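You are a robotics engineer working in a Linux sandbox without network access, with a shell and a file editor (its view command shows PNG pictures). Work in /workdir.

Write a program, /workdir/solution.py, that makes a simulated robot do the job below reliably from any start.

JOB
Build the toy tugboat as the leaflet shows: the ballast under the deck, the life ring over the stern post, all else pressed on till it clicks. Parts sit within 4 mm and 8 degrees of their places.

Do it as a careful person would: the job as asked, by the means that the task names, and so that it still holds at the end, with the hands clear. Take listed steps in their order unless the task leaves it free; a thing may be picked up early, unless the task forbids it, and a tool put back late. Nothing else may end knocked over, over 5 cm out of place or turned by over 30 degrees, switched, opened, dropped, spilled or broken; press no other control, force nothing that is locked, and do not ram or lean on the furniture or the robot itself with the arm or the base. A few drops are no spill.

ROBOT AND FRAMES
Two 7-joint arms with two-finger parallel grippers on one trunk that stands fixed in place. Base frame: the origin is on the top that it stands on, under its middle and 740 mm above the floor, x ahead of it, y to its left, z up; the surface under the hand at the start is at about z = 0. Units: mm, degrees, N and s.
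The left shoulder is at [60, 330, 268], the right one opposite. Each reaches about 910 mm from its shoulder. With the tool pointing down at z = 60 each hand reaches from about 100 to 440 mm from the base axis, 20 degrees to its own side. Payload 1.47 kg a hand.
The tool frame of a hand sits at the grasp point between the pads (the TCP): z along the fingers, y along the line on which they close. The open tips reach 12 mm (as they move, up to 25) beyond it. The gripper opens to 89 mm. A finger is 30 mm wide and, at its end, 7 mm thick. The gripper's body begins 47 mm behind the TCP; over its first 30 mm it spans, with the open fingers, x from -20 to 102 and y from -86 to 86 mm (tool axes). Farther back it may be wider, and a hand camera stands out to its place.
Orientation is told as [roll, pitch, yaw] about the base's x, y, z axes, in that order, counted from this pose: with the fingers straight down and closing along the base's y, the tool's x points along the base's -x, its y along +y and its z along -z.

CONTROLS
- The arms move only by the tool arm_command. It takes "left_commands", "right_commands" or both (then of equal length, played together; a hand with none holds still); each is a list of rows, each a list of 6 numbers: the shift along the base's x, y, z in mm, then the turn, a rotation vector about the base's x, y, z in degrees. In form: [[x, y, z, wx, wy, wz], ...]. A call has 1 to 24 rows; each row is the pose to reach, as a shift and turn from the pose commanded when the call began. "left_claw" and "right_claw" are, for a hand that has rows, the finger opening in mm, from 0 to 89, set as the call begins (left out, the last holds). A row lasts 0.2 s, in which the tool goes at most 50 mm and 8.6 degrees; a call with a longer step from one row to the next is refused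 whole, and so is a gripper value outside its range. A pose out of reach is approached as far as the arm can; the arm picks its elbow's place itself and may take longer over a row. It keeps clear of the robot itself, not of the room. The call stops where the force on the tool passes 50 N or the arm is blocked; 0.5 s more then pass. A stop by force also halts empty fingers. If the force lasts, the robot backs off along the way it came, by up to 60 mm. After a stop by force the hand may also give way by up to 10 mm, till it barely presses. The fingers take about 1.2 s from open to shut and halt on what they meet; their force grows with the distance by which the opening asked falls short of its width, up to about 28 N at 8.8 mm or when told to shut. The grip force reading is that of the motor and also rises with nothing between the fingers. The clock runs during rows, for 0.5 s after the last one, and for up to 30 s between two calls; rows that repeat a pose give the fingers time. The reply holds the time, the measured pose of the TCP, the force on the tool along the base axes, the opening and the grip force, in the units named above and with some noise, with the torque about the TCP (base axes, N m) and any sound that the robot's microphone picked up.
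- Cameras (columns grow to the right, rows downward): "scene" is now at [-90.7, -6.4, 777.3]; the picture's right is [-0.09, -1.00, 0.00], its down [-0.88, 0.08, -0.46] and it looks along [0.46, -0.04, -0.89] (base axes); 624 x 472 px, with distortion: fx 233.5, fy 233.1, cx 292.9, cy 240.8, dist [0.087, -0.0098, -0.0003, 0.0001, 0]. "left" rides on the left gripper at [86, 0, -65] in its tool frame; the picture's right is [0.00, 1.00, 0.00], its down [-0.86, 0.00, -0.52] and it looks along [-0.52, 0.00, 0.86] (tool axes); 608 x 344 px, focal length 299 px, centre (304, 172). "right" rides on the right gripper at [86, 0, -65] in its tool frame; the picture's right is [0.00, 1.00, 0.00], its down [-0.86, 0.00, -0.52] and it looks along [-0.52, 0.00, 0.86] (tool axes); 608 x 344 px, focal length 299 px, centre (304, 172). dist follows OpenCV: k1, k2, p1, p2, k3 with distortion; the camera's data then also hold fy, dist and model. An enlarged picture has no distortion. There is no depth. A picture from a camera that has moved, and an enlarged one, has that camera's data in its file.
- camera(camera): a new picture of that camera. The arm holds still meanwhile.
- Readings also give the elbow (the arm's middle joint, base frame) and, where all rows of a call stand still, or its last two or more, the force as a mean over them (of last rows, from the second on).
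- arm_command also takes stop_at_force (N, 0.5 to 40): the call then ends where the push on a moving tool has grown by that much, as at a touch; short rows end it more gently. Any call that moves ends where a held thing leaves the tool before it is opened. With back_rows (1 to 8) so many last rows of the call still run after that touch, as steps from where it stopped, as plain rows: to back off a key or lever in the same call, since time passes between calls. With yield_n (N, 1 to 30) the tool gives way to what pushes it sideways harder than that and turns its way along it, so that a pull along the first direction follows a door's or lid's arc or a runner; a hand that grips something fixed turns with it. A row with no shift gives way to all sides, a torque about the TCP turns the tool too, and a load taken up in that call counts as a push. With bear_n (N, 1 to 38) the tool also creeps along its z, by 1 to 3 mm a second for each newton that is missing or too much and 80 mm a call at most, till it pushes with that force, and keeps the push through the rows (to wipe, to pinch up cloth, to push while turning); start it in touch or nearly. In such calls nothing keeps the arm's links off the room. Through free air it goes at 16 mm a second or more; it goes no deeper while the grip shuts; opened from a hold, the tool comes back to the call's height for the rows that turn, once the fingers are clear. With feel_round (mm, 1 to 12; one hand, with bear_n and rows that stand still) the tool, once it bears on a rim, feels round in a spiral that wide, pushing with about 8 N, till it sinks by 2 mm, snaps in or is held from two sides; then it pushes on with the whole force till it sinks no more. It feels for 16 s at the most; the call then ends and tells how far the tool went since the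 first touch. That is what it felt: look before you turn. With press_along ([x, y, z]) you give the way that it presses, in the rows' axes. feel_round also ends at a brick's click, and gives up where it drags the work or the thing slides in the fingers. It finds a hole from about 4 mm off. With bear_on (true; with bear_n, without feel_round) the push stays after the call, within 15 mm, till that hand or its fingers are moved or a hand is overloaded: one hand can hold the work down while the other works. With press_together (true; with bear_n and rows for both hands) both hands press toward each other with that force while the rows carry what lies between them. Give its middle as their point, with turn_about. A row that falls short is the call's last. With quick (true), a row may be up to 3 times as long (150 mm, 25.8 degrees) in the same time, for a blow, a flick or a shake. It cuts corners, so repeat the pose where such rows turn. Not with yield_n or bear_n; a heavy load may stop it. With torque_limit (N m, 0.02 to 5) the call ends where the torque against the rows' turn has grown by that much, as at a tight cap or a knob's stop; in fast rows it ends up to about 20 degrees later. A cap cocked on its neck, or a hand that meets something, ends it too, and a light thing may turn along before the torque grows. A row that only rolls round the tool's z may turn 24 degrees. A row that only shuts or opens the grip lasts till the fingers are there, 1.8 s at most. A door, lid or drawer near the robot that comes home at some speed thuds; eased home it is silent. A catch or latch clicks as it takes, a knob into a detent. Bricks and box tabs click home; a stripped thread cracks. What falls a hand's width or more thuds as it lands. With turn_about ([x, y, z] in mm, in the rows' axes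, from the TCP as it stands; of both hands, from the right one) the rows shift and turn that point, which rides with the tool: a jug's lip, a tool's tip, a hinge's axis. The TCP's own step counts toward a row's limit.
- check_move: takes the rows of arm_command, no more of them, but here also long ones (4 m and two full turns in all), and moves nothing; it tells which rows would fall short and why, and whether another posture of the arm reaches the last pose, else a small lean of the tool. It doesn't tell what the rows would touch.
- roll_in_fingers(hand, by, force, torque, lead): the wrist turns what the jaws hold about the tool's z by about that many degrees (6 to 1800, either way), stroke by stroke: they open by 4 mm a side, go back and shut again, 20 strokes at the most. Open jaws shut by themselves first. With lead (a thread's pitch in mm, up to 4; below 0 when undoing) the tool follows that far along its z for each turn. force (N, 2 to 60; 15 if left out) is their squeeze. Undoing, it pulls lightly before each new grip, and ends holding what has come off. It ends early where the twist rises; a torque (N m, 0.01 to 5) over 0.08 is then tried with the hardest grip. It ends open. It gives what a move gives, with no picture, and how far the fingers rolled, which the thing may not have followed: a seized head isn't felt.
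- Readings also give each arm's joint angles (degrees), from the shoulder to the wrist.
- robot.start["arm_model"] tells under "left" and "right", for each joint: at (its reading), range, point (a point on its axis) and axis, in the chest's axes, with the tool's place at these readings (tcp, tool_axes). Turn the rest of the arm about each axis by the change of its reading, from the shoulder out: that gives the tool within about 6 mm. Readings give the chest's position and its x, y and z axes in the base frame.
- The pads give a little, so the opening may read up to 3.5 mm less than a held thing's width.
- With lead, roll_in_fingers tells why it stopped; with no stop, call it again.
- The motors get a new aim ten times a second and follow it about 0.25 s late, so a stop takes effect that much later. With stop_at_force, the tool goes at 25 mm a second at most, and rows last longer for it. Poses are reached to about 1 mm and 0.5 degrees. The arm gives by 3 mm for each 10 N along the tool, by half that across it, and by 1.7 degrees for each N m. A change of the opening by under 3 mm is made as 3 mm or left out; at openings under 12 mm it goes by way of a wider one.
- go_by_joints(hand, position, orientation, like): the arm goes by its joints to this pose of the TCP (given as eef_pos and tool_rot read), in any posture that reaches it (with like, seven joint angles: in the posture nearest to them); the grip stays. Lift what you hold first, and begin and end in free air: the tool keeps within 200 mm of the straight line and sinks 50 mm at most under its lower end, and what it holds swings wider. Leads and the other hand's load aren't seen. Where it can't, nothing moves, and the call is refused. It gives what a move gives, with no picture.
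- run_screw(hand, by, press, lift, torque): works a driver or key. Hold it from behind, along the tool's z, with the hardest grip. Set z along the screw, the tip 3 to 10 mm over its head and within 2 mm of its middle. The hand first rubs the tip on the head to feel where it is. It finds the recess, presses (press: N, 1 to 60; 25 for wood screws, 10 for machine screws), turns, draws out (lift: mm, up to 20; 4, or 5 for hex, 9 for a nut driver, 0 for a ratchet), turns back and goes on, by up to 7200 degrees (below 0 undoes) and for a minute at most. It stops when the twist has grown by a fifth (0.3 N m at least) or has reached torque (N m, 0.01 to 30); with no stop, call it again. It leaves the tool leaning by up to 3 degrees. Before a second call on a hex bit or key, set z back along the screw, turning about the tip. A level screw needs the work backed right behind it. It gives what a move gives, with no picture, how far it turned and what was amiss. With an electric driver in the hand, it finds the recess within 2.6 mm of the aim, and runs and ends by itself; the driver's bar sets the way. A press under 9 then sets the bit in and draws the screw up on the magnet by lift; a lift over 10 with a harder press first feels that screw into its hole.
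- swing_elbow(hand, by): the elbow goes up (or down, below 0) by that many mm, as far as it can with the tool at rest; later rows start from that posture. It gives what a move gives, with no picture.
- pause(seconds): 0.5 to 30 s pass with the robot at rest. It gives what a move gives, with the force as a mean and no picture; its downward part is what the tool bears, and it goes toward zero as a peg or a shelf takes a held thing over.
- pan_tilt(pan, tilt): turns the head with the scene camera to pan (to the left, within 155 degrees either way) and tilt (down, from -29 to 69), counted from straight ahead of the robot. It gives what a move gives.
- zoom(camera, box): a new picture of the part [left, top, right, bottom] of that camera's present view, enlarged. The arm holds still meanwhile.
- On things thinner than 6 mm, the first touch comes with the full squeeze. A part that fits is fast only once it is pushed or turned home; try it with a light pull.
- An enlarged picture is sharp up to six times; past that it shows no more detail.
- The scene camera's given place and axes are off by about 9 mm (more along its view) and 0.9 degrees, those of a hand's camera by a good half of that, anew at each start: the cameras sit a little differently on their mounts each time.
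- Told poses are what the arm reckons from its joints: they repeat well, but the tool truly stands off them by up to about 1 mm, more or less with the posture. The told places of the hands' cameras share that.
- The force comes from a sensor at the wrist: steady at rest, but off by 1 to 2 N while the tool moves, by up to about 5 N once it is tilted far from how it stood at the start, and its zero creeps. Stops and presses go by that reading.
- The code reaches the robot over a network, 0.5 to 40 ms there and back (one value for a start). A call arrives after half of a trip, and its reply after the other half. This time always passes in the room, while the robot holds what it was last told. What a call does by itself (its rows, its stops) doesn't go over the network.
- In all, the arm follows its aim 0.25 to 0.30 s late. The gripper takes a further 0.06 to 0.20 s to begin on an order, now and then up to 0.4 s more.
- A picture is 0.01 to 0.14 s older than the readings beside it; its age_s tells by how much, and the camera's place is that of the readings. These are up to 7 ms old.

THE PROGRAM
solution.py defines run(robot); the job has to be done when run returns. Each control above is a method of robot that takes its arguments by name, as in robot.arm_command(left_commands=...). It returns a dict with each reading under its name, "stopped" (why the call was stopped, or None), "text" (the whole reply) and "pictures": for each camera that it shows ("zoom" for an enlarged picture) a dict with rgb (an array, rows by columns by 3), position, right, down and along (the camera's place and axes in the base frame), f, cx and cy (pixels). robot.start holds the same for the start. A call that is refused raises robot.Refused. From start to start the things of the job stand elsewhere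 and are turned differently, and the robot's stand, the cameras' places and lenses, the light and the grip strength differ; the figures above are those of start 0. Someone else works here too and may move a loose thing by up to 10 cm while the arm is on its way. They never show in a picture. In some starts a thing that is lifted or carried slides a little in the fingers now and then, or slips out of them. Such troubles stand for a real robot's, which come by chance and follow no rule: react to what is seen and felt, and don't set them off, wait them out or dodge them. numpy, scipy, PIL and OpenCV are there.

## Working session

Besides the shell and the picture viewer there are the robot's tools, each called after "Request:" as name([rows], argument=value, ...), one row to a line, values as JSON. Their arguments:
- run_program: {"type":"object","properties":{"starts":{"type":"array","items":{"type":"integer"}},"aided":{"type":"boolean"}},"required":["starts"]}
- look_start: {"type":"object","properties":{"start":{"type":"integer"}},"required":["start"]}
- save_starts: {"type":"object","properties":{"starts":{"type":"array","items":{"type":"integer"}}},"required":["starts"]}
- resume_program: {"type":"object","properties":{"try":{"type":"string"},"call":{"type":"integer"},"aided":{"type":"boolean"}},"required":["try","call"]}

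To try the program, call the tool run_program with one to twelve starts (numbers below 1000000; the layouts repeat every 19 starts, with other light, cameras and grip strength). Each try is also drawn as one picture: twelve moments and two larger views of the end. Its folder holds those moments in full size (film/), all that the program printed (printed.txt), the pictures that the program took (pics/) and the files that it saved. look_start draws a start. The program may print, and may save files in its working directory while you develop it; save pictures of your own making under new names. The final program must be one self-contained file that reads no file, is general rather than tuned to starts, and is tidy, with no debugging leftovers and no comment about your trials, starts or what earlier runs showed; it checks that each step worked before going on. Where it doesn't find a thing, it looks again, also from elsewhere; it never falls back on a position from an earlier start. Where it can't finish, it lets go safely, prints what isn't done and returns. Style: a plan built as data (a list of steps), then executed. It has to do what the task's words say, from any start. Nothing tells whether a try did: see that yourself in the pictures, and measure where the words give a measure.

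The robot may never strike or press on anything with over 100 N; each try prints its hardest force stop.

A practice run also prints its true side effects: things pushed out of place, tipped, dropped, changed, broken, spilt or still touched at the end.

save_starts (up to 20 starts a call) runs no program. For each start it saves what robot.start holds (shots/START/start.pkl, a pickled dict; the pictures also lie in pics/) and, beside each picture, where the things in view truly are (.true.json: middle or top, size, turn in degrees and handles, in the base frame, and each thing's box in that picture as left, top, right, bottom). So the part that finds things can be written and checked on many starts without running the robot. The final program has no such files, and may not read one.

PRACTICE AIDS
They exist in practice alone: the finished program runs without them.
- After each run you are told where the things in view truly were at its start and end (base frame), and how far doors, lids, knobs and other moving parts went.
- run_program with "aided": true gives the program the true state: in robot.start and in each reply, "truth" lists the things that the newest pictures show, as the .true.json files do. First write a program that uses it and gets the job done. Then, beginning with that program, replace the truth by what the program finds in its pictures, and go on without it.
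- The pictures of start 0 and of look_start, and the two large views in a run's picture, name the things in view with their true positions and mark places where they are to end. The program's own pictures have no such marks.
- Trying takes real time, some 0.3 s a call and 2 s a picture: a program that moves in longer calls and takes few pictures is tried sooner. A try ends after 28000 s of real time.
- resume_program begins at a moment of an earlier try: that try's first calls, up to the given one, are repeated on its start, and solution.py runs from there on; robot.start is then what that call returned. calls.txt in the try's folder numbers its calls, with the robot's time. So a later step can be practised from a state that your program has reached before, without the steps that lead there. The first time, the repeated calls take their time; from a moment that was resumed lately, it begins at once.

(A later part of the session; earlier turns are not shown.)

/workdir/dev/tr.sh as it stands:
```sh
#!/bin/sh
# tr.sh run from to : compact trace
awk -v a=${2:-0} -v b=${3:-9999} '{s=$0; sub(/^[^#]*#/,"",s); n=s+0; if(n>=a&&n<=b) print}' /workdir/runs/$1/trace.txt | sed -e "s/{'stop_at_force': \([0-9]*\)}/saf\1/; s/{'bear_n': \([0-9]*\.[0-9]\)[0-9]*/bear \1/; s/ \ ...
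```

Request:
run_program(starts=[76,77,78,80,81,84,91,92,93], aided=true)

```text
start 76: the program ran to its end; ended at 207 s after 129 calls; force stops 0; side effects: none; picture: runs/021_start76/film.png
truly, at the start (base frame, mm): tugboat hull middle [209.0, -58.0, 33.0], turned -85.0 degrees; ballast block middle [194.0, 264.0, 13.0], turned -83.0 degrees; life ring middle [203.0, 188.0, 9.0], turned -83.0 degrees; tugboat deck middle [281.0, 210.0, 15.0], turned -83.0 degrees; tugboat cabin middle [281.0, -298.0, 20.0], turned -92.0 degrees; wheelhouse middle [278.0, -372.0, 19.0], turned -92.0 degrees; wheelhouse roof middle [275.0, -444.0, 13.0], turned -92.0 degrees; roof lamp middle [194.0, -439.0, 15.0], turned -92.0 degrees; tugboat funnel middle [199.0, -295.0, 29.0], turned -92.0 degrees; funnel top middle [196.0, -367.0, 11.0], turned -92.0 degrees; toy sailor middle [211.0, 128.0, 22.0], turned -83.0 degrees; tugboat leaflet middle [482.0, -40.0, 133.0], turned -98.0 degrees; deck tray middle [244.0, 205.0, 6.0], turned -83.0 degrees
truly, at the end (base frame, mm): tugboat hull middle [211.0, -58.0, 33.0], turned -85.0 degrees; ballast block middle [211.0, -57.0, 25.0], turned -85.0 degrees; life ring middle [203.0, 188.0, 9.0], turned -83.0 degrees; tugboat deck middle [281.0, 210.0, 15.0], turned -83.0 degrees; tugboat cabin middle [281.0, -298.0, 20.0], turned -92.0 degrees; wheelhouse middle [278.0, -372.0, 19.0], turned -92.0 degrees; wheelhouse roof middle [275.0, -444.0, 13.0], turned -92.0 degrees; roof lamp middle [194.0, -439.0, 15.0], turned -92.0 degrees; tugboat funnel middle [199.0, -295.0, 29.0], turned -92.0 degrees; funnel top middle [196.0, -367.0, 11.0], turned -92.0 degrees; toy sailor middle [211.0, 128.0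, 22.0], turned -83.0 degrees
[207 #129] Gave up at the step 'mount'. Not on the boat: ballast, deck, funnel, cabin, sailor, life ring, funnel top, wheelhouse, roof, lamp.

start 77: the program ran to its end; ended at 1464 s after 1388 calls; force stops 0; side effects: none; picture: runs/021_start77/film.png
truly, at the start (base frame, mm): tugboat hull middle [384.0, 196.0, 33.0], turned -94.0 degrees; ballast block middle [626.0, 474.0, 13.0], turned -135.0 degrees; life ring middle [572.0, 420.0, 9.0], turned -135.0 degrees; tugboat deck middle [637.0, 372.0, 15.0], turned -135.0 degrees; tugboat cabin middle [283.0, 4.0, 20.0], turned -137.0 degrees; wheelhouse middle [229.0, -46.0, 19.0], turned -137.0 degrees; wheelhouse roof middle [176.0, -95.0, 13.0], turned -137.0 degrees; roof lamp middle [121.0, -34.0, 15.0], turned -137.0 degrees; tugboat funnel middle [227.0, 64.0, 29.0], turned -137.0 degrees; funnel top middle [174.0, 15.0, 11.0], turned -137.0 degrees; toy sailor middle [529.0, 377.0, 22.0], turned -135.0 degrees; tugboat leaflet middle [593.0, 62.0, 133.0], turned -134.0 degrees; cabin tray middle [203.0, -16.0, 6.0], turned -137.0 degrees; deck tray middle [610.0, 398.0, 6.0], turned -135.0 degrees
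truly, at the end (base frame, mm): tugboat hull middle [379.0, 197.0, 33.0], turned -93.0 degrees; tugboat deck middle [379.0, 200.0, 47.0], turned -93.0 degrees; tugboat cabin middle [378.0, 187.0, 61.0], turned -93.0 degrees; wheelhouse middle [229.0, -46.0, 19.0], turned -137.0 degrees; wheelhouse roof middle [176.0, -95.0, 13.0], turned -137.0 degrees; roof lamp middle [121.0, -34.0, 15.0], turned -137.0 degrees; tugboat funnel middle [381.0, 231.0, 70.0], turned -95.0 degrees; funnel top middle [174.0, 15.0, 11.0], turned -137.0 degrees; toy sailor middle [277.0, 250.0, 9.0], turned 91.0 degrees
[1464 #1388] Gave up at the step 'mount'. Not on the boat: sailor, life ring, funnel top, wheelhouse, roof, lamp.

start 78: the program ran to its end; ended at 989 s after 724 calls; force stops 0; side effects: none; picture: runs/021_start78/film.png
truly, at the start (base frame, mm): tugboat hull middle [194.0, -60.0, 33.0], turned 8.0 degrees; ballast block middle [205.0, 312.0, 13.0], turned -92.0 degrees; life ring middle [203.0, 235.0, 9.0], turned -92.0 degrees; tugboat deck middle [283.0, 245.0, 15.0], turned -92.0 degrees; tugboat cabin middle [283.0, -198.0, 20.0], turned -97.0 degrees; wheelhouse middle [274.0, -271.0, 19.0], turned -97.0 degrees; wheelhouse roof middle [266.0, -343.0, 13.0], turned -97.0 degrees; roof lamp middle [185.0, -331.0, 15.0], turned -97.0 degrees; tugboat funnel middle [201.0, -188.0, 29.0], turned -97.0 degrees; funnel top middle [193.0, -259.0, 11.0], turned -97.0 degrees; toy sailor middle [201.0, 175.0, 22.0], turned -92.0 degrees; tugboat leaflet middle [496.0, 70.0, 133.0], turned -92.0 degrees; cabin tray middle [235.0, -264.0, 6.0], turned -97.0 degrees; deck tray middle [245.0, 246.0, 6.0], turned -92.0 degrees
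truly, at the end (base frame, mm): tugboat hull middle [195.0, -60.0, 33.0], turned 7.0 degrees; life ring middle [130.0, -69.0, 50.0], turned -69.0 degrees; tugboat deck middle [192.0, -60.0, 47.0], turned 8.0 degrees; tugboat cabin middle [205.0, -59.0, 61.0], turned -172.0 degrees; wheelhouse middle [205.0, -59.0, 86.0], turned -172.0 degrees; wheelhouse roof middle [205.0, -59.0, 104.0], turned 8.0 degrees; roof lamp middle [205.0, -59.0, 117.0], turned -29.0 degrees; tugboat funnel middle [161.0, -65.0, 70.0], turned -74.0 degrees; funnel top middle [161.0, -65.0, 94.0], turned -79.0 degrees; toy sailor middle [250.0, -53.0, 63.0], turned 6.0 degrees; yellow t-shirt middle [309.0, 550.0, 42.0], its own corners (two of the hem, then the upper outer ends) [[309.0, 623.0, 5.0], [323.0, 550.0, 5.0], [215.0, 496.0, 5.0], [394.0, 599.0, 5.0]], the middle of its top edge [300.0, 470.0, 11.0], 19% lying open; small washing basket middle [310.0, 550.0, 43.0], turned -180.0 degrees
[989 #724] The tugboat is built.

start 80: the program ran to its end; ended at 747 s after 474 calls; force stops 0; side effects: none; picture: runs/021_start80/film.png
truly, at the start (base frame, mm): tugboat hull middle [196.0, -100.0, 33.0], turned -83.0 degrees; ballast block middle [194.0, 268.0, 13.0], turned -84.0 degrees; life ring middle [202.0, 192.0, 9.0], turned -84.0 degrees; tugboat deck middle [280.0, 212.0, 15.0], turned -84.0 degrees; tugboat cabin middle [268.0, -277.0, 20.0], turned -84.0 degrees; wheelhouse middle [275.0, -350.0, 19.0], turned -84.0 degrees; wheelhouse roof middle [282.0, -422.0, 13.0], turned -84.0 degrees; roof lamp middle [201.0, -428.0, 15.0], turned -84.0 degrees; tugboat funnel middle [186.0, -285.0, 29.0], turned -84.0 degrees; funnel top middle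 [193.0, -356.0, 11.0], turned -84.0 degrees; toy sailor middle [208.0, 132.0, 22.0], turned -84.0 degrees; tugboat leaflet middle [484.0, -76.0, 133.0], turned -93.0 degrees; deck tray middle [243.0, 208.0, 6.0], turned -84.0 degrees
truly, at the end (base frame, mm): tugboat hull middle [195.0, -100.0, 33.0], turned -83.0 degrees; life ring middle [277.0, 198.0, 9.0], turned -70.0 degrees; tugboat deck middle [194.0, -97.0, 47.0], turned -84.0 degrees; tugboat cabin middle [196.0, -110.0, 61.0], turned -84.0 degrees; wheelhouse middle [275.0, -350.0, 19.0], turned -84.0 degrees; wheelhouse roof middle [282.0, -422.0, 13.0], turned -84.0 degrees; roof lamp middle [201.0, -428.0, 15.0], turned -84.0 degrees; tugboat funnel middle [191.0, -66.0, 70.0], turned -32.0 degrees; funnel top middle [193.0, -356.0, 11.0], turned -84.0 degrees; toy sailor middle [271.0, 140.0, 16.0], turned -74.0 degrees; yellow t-shirt middle [310.0, 455.0, 42.0], its own corners (two of the hem, then the upper outer ends) [[308.0, 528.0, 5.0], [324.0, 456.0, 5.0], [217.0, 399.0, 5.0], [394.0, 506.0, 5.0]], the middle of its top edge [302.0, 375.0, 11.0], 19% lying open; small washing basket middle [311.0, 455.0, 43.0], turned -179.0 degrees
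[747 #474] Gave up at the step 'mount'. Not on the boat: sailor, life ring, funnel top, wheelhouse, roof, lamp.

start 81: the program ran to its end; ended at 1419 s after 852 calls; force stops 0; side effects: none; picture: runs/021_start81/film.png
truly, at the start (base frame, mm): tugboat hull middle [305.0, 139.0, 33.0], turned 116.0 degrees; ballast block middle [601.0, 454.0, 13.0], turned -131.0 degrees; life ring middle [551.0, 396.0, 9.0], turned -131.0 degrees; tugboat deck middle [620.0, 353.0, 15.0], turned -131.0 degrees; tugboat cabin middle [263.0, -6.0, 20.0], turned -135.0 degrees; wheelhouse middle [211.0, -58.0, 19.0], turned -135.0 degrees; wheelhouse roof middle [160.0, -109.0, 13.0], turned -135.0 degrees; roof lamp middle [103.0, -50.0, 15.0], turned -135.0 degrees; tugboat funnel middle [205.0, 52.0, 29.0], turned -135.0 degrees; funnel top middle [154.0, 1.0, 11.0], turned -135.0 degrees; toy sailor middle [511.0, 351.0, 22.0], turned -131.0 degrees; tugboat leaflet middle [608.0, 79.0, 133.0], turned -131.0 degrees; deck tray middle [590.0, 377.0, 6.0], turned -131.0 degrees; cabin tray middle [184.0, -28.0, 6.0], turned -135.0 degrees
truly, at the end (base frame, mm): tugboat hull middle [295.0, 146.0, 33.0], turned 117.0 degrees; life ring middle [325.0, 87.0, 50.0], turned 166.0 degrees; tugboat deck middle [296.0, 143.0, 47.0], turned 117.0 degrees; tugboat cabin middle [290.0, 155.0, 61.0], turned 117.0 degrees; wheelhouse middle [290.0, 155.0, 86.0], turned -63.0 degrees; wheelhouse roof middle [290.0, 155.0, 104.0], turned -63.0 degrees; roof lamp middle [290.0, 155.0, 117.0], turned -148.0 degrees; tugboat funnel middle [311.0, 116.0, 70.0], turned -108.0 degrees; funnel top middle [311.0, 116.0, 94.0], turned -107.0 degrees; toy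 sailor middle [269.0, 196.0, 63.0], turned 116.0 degrees
[1419 #852] The tugboat is built.

start 84: the program ran to its end; ended at 419 s after 305 calls; force stops 0; side effects: none; picture: runs/021_start84/film.png
truly, at the start (base frame, mm): tugboat hull middle [258.0, -112.0, 33.0], turned 1.0 degrees; ballast block middle [258.0, 285.0, 13.0], turned -87.0 degrees; life ring middle [262.0, 208.0, 9.0], turned -87.0 degrees; tugboat deck middle [341.0, 225.0, 15.0], turned -87.0 degrees; tugboat cabin middle [339.0, -269.0, 20.0], turned -89.0 degrees; wheelhouse middle [341.0, -343.0, 19.0], turned -89.0 degrees; wheelhouse roof middle [342.0, -415.0, 13.0], turned -89.0 degrees; roof lamp middle [260.0, -415.0, 15.0], turned -89.0 degrees; tugboat funnel middle [257.0, -271.0, 29.0], turned -89.0 degrees; funnel top middle [259.0, -343.0, 11.0], turned -89.0 degrees; toy sailor middle [266.0, 148.0, 22.0], turned -87.0 degrees; tugboat leaflet middle [509.0, -152.0, 133.0], turned -91.0 degrees; cabin tray middle [301.0, -342.0, 6.0], turned -89.0 degrees; deck tray middle [304.0, 222.0, 6.0], turned -87.0 degrees
truly, at the end (base frame, mm): tugboat hull middle [260.0, -142.0, 33.0], turned 8.0 degrees; life ring middle [262.0, 208.0, 9.0], turned -87.0 degrees; tugboat deck middle [257.0, -142.0, 47.0], turned 8.0 degrees; tugboat cabin middle [339.0, -269.0, 20.0], turned -89.0 degrees; wheelhouse middle [341.0, -343.0, 19.0], turned -89.0 degrees; wheelhouse roof middle [342.0, -415.0, 13.0], turned -89.0 degrees; roof lamp middle [260.0, -415.0, 15.0], turned -89.0 degrees; tugboat funnel middle [205.0, -43.0, 12.0], turned -177.0 degrees; funnel top middle [259.0, -343.0, 11.0], turned -89.0 degrees; toy sailor middle [266.0,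 148.0, 22.0], turned -87.0 degrees; yellow t-shirt middle [359.0, 499.0, 42.0], its own corners (two of the hem, then the upper outer ends) [[359.0, 573.0, 5.0], [373.0, 500.0, 5.0], [266.0, 446.0, 5.0], [444.0, 549.0, 5.0]], the middle of its top edge [350.0, 420.0, 11.0], 19% lying open; small washing basket middle [360.0, 500.0, 43.0], turned 180.0 degrees
[419 #305] Gave up at the step 'mount'. Not on the boat: funnel, cabin, sailor, life ring, funnel top, wheelhouse, roof, lamp.

start 91: the program ran to its end; ended at 694 s after 516 calls; force stops 0; side effects: none; picture: runs/021_start91/film.png
truly, at the start (base frame, mm): tugboat hull middle [245.0, 212.0, 33.0], turned -145.0 degrees; ballast block middle [244.0, 502.0, 13.0], turned -85.0 degrees; life ring middle [251.0, 426.0, 9.0], turned -85.0 degrees; tugboat deck middle [329.0, 445.0, 15.0], turned -85.0 degrees; tugboat cabin middle [335.0, -70.0, 20.0], turned -91.0 degrees; wheelhouse middle [333.0, -144.0, 19.0], turned -91.0 degrees; wheelhouse roof middle [331.0, -216.0, 13.0], turned -91.0 degrees; roof lamp middle [249.0, -212.0, 15.0], turned -91.0 degrees; tugboat funnel middle [253.0, -68.0, 29.0], turned -91.0 degrees; funnel top middle [251.0, -140.0, 11.0], turned -91.0 degrees; toy sailor middle [256.0, 366.0, 22.0], turned -85.0 degrees; tugboat leaflet middle [536.0, 214.0, 133.0], turned -93.0 degrees; yellow t-shirt middle [359.0, 700.0, 42.0], its own corners (two of the hem, then the upper outer ends) [[358.0, 773.0, 5.0], [373.0, 700.0, 5.0], [265.0, 646.0, 5.0], [444.0, 749.0, 5.0]], the middle of its top edge [350.0, 620.0, 11.0], 19% lying open; cabin tray middle [293.0, -141.0, 6.0], turned -91.0 degrees; small washing basket middle [360.0, 700.0, 43.0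], turned -180.0 degrees; deck tray middle [292.0, 441.0, 6.0], turned -85.0 degrees
truly, at the end (base frame, mm): tugboat hull middle [243.0, 211.0, 33.0], turned -145.0 degrees; life ring middle [251.0, 426.0, 9.0], turned -85.0 degrees; tugboat deck middle [246.0, 212.0, 47.0], turned -145.0 degrees; tugboat cabin middle [235.0, 205.0, 61.0], turned -145.0 degrees; wheelhouse middle [333.0, -144.0, 19.0], turned -91.0 degrees; wheelhouse roof middle [331.0, -216.0, 13.0], turned -91.0 degrees; roof lamp middle [249.0, -212.0, 15.0], turned -91.0 degrees; tugboat funnel middle [271.0, 230.0, 70.0], turned -57.0 degrees; funnel top middle [251.0, -140.0, 11.0], turned -91.0 degrees; toy sailor middle [169.0, 276.0, 9.0], turned -103.0 degrees; yellow t-shirt middle [359.0, 700.0, 42.0], its own corners (two of the hem, then the upper outer ends) [[358.0, 773.0, 5.0], [373.0, 700.0, 5.0], [265.0, 646.0, 5.0], [444.0, 749.0, 5.0]], the middle of its top edge [350.0, 620.0, 11.0], 19% lying open; small washing basket middle [360.0, 700.0, 43.0], turned -180.0 degrees
[694 #516] Gave up at the step 'mount'. Not on the boat: sailor, life ring, funnel top, wheelhouse, roof, lamp.

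start 92: the program ran to its end; ended at 802 s after 587 calls; force stops 0; side effects: none; picture: runs/021_start92/film.png
truly, at the start (base frame, mm): tugboat hull middle [192.0, 73.0, 33.0], turned -108.0 degrees; ballast block middle [214.0, 417.0, 13.0], turned -100.0 degrees; life ring middle [200.0, 342.0, 9.0], turned -100.0 degrees; tugboat deck middle [281.0, 340.0, 15.0], turned -100.0 degrees; tugboat cabin middle [293.0, -109.0, 20.0], turned -93.0 degrees; wheelhouse middle [289.0, -183.0, 19.0], turned -93.0 degrees; wheelhouse roof middle [286.0, -255.0, 13.0], turned -93.0 degrees; roof lamp middle [204.0, -249.0, 15.0], turned -93.0 degrees; tugboat funnel middle [211.0, -105.0, 29.0], turned -93.0 degrees; funnel top middle [207.0, -177.0, 11.0], turned -93.0 degrees; toy sailor middle [190.0, 283.0, 22.0], turned -100.0 degrees; tugboat leaflet middle [505.0, 90.0, 133.0], turned -90.0 degrees; deck tray middle [244.0, 346.0, 6.0], turned -100.0 degrees; cabin tray middle [249.0, -179.0, 6.0], turned -93.0 degrees
truly, at the end (base frame, mm): tugboat hull middle [187.0, 77.0, 33.0], turned -108.0 degrees; life ring middle [209.0, 141.0, 50.0], turned -30.0 degrees; tugboat deck middle [188.0, 80.0, 47.0], turned -108.0 degrees; tugboat cabin middle [184.0, 68.0, 61.0], turned 72.0 degrees; wheelhouse middle [184.0, 68.0, 86.0], turned -108.0 degrees; wheelhouse roof middle [184.0, 68.0, 104.0], turned -109.0 degrees; roof lamp middle [184.0, 68.0, 116.0], turned -49.0 degrees; tugboat funnel middle [198.0, 110.0, 70.0], turned -3.0 degrees; funnel top middle [198.0, 110.0, 94.0], turned 99.0 degrees; toy sailor middle [170.0, 24.0, 63.0], turned -109.0 degrees; yellow t-shirt middle [309.0, 650.0, 42.0], its own corners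 (two of the hem, then the upper outer ends) [[308.0, 723.0, 5.0], [323.0, 650.0, 5.0], [215.0, 596.0, 5.0], [394.0, 699.0, 5.0]], the middle of its top edge [300.0, 570.0, 11.0], 19% lying open; small washing basket middle [310.0, 650.0, 43.0], turned -180.0 degrees
[802 #587] The tugboat is built.

start 93: the program ran to its end; ended at 1013 s after 737 calls; force stops 0; side effects: none; picture: runs/021_start93/film.png
truly, at the start (base frame, mm): tugboat hull middle [202.0, 153.0, 33.0], turned -152.0 degrees; ballast block middle [202.0, 477.0, 13.0], turned -93.0 degrees; life ring middle [198.0, 400.0, 9.0], turned -93.0 degrees; tugboat deck middle [278.0, 409.0, 15.0], turned -93.0 degrees; tugboat cabin middle [265.0, -107.0, 20.0], turned -93.0 degrees; wheelhouse middle [261.0, -181.0, 19.0], turned -93.0 degrees; wheelhouse roof middle [258.0, -253.0, 13.0], turned -93.0 degrees; roof lamp middle [176.0, -247.0, 15.0], turned -93.0 degrees; tugboat funnel middle [183.0, -103.0, 29.0], turned -93.0 degrees; funnel top middle [180.0, -175.0, 11.0], turned -93.0 degrees; toy sailor middle [195.0, 340.0, 22.0], turned -93.0 degrees; tugboat leaflet middle [495.0, 146.0, 133.0], turned -91.0 degrees; deck tray middle [240.0, 410.0, 6.0], turned -93.0 degrees; yellow t-shirt middle [309.0, 649.0, 42.0], its own corners (two of the hem, then the upper outer ends) [[309.0, 723.0, 5.0], [323.0, 650.0, 5.0], [216.0, 596.0, 5.0], [394.0, 699.0, 5.0]], the middle of its top edge [300.0, 570.0, 11.0], 19% lying open; small washing basket middle [310.0, 650.0, 43.0], turned 180.0 degrees; cabin tray middle [222.0, -177.0, 6.0], turned -93.0 degrees
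truly, at the end (base frame, mm): tugboat hull middle [197.0, 156.0, 33.0], turned -151.0 degrees; life ring middle [254.0, 188.0, 50.0], turned -94.0 degrees; tugboat deck middle [199.0, 157.0, 47.0], turned -151.0 degrees; tugboat cabin middle [188.0, 151.0, 61.0], turned -151.0 degrees; wheelhouse middle [188.0, 151.0, 86.0], turned -151.0 degrees; wheelhouse roof middle [188.0, 151.0, 104.0], turned 29.0 degrees; roof lamp middle [188.0, 151.0, 117.0], turned -49.0 degrees; tugboat funnel middle [226.0, 172.0, 70.0], turned -58.0 degrees; funnel top middle [226.0, 172.0, 94.0], turned -64.0 degrees; toy sailor middle [148.0, 129.0, 63.0], turned -152.0 degrees; yellow t-shirt middle [309.0, 649.0, 42.0], its own corners (two of the hem, then the upper outer ends) [[309.0, 723.0, 5.0], [323.0, 650.0, 5.0], [216.0, 596.0, 5.0], [394.0, 699.0, 5.0]], the middle of its top edge [300.0, 570.0, 11.0], 19% lying open; small washing basket middle [310.0, 650.0, 43.0], turned 180.0 degrees
[1013 #737] The tugboat is built.
```

```bash
cd /workdir; python3 dev/sum.py 021 | sed -E 's/<#[0-9]+ /</g; s/ slipped out of fingers\./ OUT/g; s/ needs another grasp\./ regrasp/g; s/ where it lies\.//g' | cut -c1-700; grep -h -A8 "BUG" runs/021_*/trace.txt | head -30
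```

```text
021_start76 206.6s  L{shift}<hull isn't where it was.>~(4)~(4)~~(5)<ballast didn't go onto its seat.><there is no way on with ballast.><there is no way on with ballast.><there is no way on with ballast.><there is no way on with ballast.><there is no way on with ballast.><there is no way on with ballast.><there is no way on with ballast.><there is no way on with ballast.><Gave up at step 'mount'. Not on boat: ballast, deck, funnel,>
021_start77 1464.4s ball:L{drop}<ballast OUT>XL deck:L{drop}<deck OUT>XLbbb! funn:L~bbb! cabi:L~b! gggL{drop}*<sailor OUT>XLDLDLDLDLD<sailor can't be taken to its seat.>LDLD(10)LDLDRD<sailor can't be taken to its seat.>RDRDRDRD(-2)RD<sailor can't be taken to its seat.>RD(-2)RDRD(-2)RDRD(-2)<sailor can't be taken to its seat.>RDRD(-2)RDRD(-2)RD<sailor can't be taken to its seat.>RD(-2)RDRD(-2)RDDRAG<no hand can take sailor>XDRAG<no hand can take sailor>XDRAG<no hand can take sailor>XDRAG<no hand can take sailor><Gave up at step 'mount'. Not on boat: sailor, life ring, fun>
021_start78 989.1s ball:L deck:L{shift}<hull isn't where it was.>bb! funn:Rbb! cabi:R<cabin regrasp>R{drop}*<cabin OUT>XR~b! sail:gL(-2)~b! life:L ftop:R{drop}<funnel top OUT>XLDLb! whee:L{drop}*<wheelhouse OUT>XRDRDRDLDRD<wheelhouse can't be taken to its seat.>Rbb! roof:L~bb! lamp:Rb! 
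021_start80 747.2s ball:L{drop}*<ballast OUT>XL deck:L{drop}<deck OUT>XL(-3)bb! funn:R~b! cabi:R{shift}<hull isn't where it was.>b! gggggR<sailor regrasp><no hand can take sailor>XDRAG<no hand can take sailor>XDRAG<no hand can take sailor>XDRAG<no hand can take sailor>XDRAG<no hand can take sailor>XDRAG<no hand can take sailor>XDRAG<no hand can take sailor>XDRAG<no hand can take sailor>XDRAG<no hand can take sailor><Gave up at step 'mount'. Not on boat: sailor, life ring, fun>
021_start81 1419.1s ball:L deck:L{drop}<deck OUT>XX<deck is nowhere to be seen.>X<deck is nowhere to be seen.>XX<deck is nowhere to be seen.>XDRAG<no hand can take deck>XLbbbTbbb! funn:Lbb! cabi:L{drop}<cabin OUT>XL<fingers didn't get round cabin.>XLDLbbbTbbb! sail:gggL{drop}*<sailor OUT>XgggL~b! life:L ftop:L<fingers didn't get round funnel top.>XL~bbb! whee:L<wheelhouse regrasp>L(-2)~bb! roof:L{shift}DL<hull isn't where it was.>bbb! lamp:Lbb! 
021_start84 419.2s ball:R deck:Lbb! R{drop}<funnel OUT>XL<hull isn't where it was.>~<funnel didn't go onto its seat.><hull isn't where it was.><funnel didn't go onto its seat.><hull isn't where it was.><hull has been moved.><hull isn't where it was.><hull isn't where it was.><hull isn't where it was.>D<Gave up at step 'mount'. Not on boat: funnel, cabin, sailor,>
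021_start91 694.2s ball:L{drop}<ballast OUT>XL deck:Lbb! funn:Lb! cabi:R<cabin regrasp>RbbbTbb! ggL{drop}*<sailor OUT>X<sailor is nowhere to be seen.>X<sailor is nowhere to be seen.>X<sailor is nowhere to be seen.>X<sailor is nowhere to be seen.>X<left hand can't get to where it has to.><left hand can't get to where it has to.><left hand can't get to where it has to.><left hand can't get to where it has to.><left hand can't get to where it has to.><Gave up at step 'mount'. Not on boat: sailor, life ring, fun>
021_start92 801.9s ball:L deck:Lbb! funn:L{drop}<funnel OUT>XR<hull has been moved.>~~<funnel didn't go onto its seat.><hull has been moved.><hull isn't where it was.>b! cabi:R{drop}*<cabin OUT>XRbbb! sail:ggLD(-2)L(-2)~b! life:L ftop:L{drop}*<funnel top OUT>XL~bb! whee:L~b! roof:L(-2)bbbTbbb! lamp:R{shift}<hull isn't where it was.>b! 
021_start93 1012.7s ball:L{drop}<ballast OUT>XR deck:Lbbb! funn:L{drop}<funnel OUT>XLbbb! cabi:R{shift}<hull isn't where it was.>bbbTbbb! sail:ggL~b! life:L ftop:LbbbTbb! whee:L{drop}*<wheelhouse OUT>XLDLDLDLDLD<wheelhouse can't be taken to its seat.>RDRDRDL~bbb! roof:Lbb! lamp:Rbbb! 
```

```bash
cd /workdir && W=170 dev/tr.sh 021_start76 80 129 | grep -v "elbow" | head -40
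```

```text
[116.1 #81] held ballast [196.78 264.05 100.34] [0.7, 0.65] gap 14.1
[116.1 #81] INJECT shift 71
[119.5 #84] at left [460 -61 125 57 28 0.] [28 21 26 110 13 70 43.]
[119.5 #84] insert ballast [460 -61 55 57 28 0.] [28 21 26 110 13 70 43.]
[119.5 #85] slip ballast [0.19 3.84 -1.23 1.86 0.84 -2.13] 0.88
[119.5 #86] hull [292.96 -61.02 -86.65] [0.22, 0.18, 0.12] ([209, -58, 33], -85, 0)
[119.5 #86] PRINT Setback: the hull isn't where it was.
[125.7 #89] at left [456 -62 262 0 -15 -0.] [34 -17 26 131 10 49 -8.]
[129.8 #92] at left [459 -62 262 90 -15 0.] [15 -4 52 115 -13 70 100.]
[136.0 #95] at left [458 -61 262 -90 -15 -0.] [41 -2 13 114 16 71 -104.]
[136.0 #96] notice hull[209 -57 0 -85 0.]
[143.6 #99] at left [417 -68 124 72 26 1.] [37 8 21 126 22 62 49.]
[143.6 #99] insert ballast [417 -68 56 72 26 1.] [37 8 21 126 22 62 49.]
[143.6 #100] slip ballast [0 -0 0.13 -0 0 -0.18] 0.89
[143.6 #101] hull [209.32 -56.96 -85.21] [0.96] ([209, -58, 33], -85, 0)
[146.2 #104] slip ballast [0 0 -0.17 0 0 -0.01] 0.91
[146.2 #104] hull [209.72 -56.92 -85.2] [0.9] ([209, -58, 33], -85, 0)
[146.2 #104] offset ballast [-0.6 0.4 29.7]
[149.9 #106] left saf3 stop [214.3 -57.4 74.1] F [-0.7 -0.8 0.5] gap 14.1
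[149.9 #107] slip ballast [-0 0 -0.13 0 0.01 -1.38] 0.88
[149.9 #107] hull [210.39 -57.01 -85.17] [0.79] ([209, -58, 33], -85, 0)
[149.9 #107] offset ballast [-0.2 -0 17.8]
[156.8 #108] left saf10 [214.3 -57.9 72.8] F [-1.5 -0.7 1.9] gap 14.1
[159.4 #109] left saf3 stop [213.9 -57.9 66.3] F [-1 -0.9 0.6] gap 14.1
[159.4 #110] slip ballast [-0.16 -5.58 4.11 -4.54 0.01 -0.12] 0.7
[159.4 #110] hull [213.19 -56.78 -85.37] [0.82] ([212, -59, 33], -85, 0)
[159.4 #110] offset ballast [1.6 0.6 14.1]
[165.8 #111] left saf10 [213.9 -57.9 64.6] F [-0.3 -0.4 -0.7] gap 14.1
[167.7 #112] left saf3 stop [215 -57.7 61.3] F [-0.5 -0.6 -0.1] gap 14.1
[167.7 #113] slip ballast [0.1 -2.05 3.9 3.68 -0.74 1.32] 0.79
[167.7 #113] hull [216.07 -56.73 -86] [0.83] ([215, -58, 33], -86, 0)
[167.7 #113] offset ballast [1.5 0.2 13.2]
[174.2 #114] left saf10 [215.1 -57.4 60.8] F [-0.4 0.7 4.6] gap 14.1
[175.5 #115] left saf3 stop [214.9 -57.2 60.3] F [-0.9 -0.2 1.1] gap 14.1
[175.5 #116] slip ballast [-0.18 -0.84 1.02 0.62 0.43 -0.85] 0.83
[175.5 #117] hull [216.11 -57.42 -86.14] [0.75, 0.65, 0.19] ([215, -58, 33], -86, 0)
[175.5 #117] offset ballast [2.2 -0.6 13.1]
[183.9 #118] left saf10 [214.6 -57.3 60] F [0.2 0.7 5.2] gap 14.1
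[186.7 #119] left saf3 stop [214.9 -57 54.3] F [0.3 -0.5 0.4] gap 14.1
[186.7 #120] slip ballast [-0.06 -0.2 5.24 -1.13 -0.49 0.99] 0.88
```

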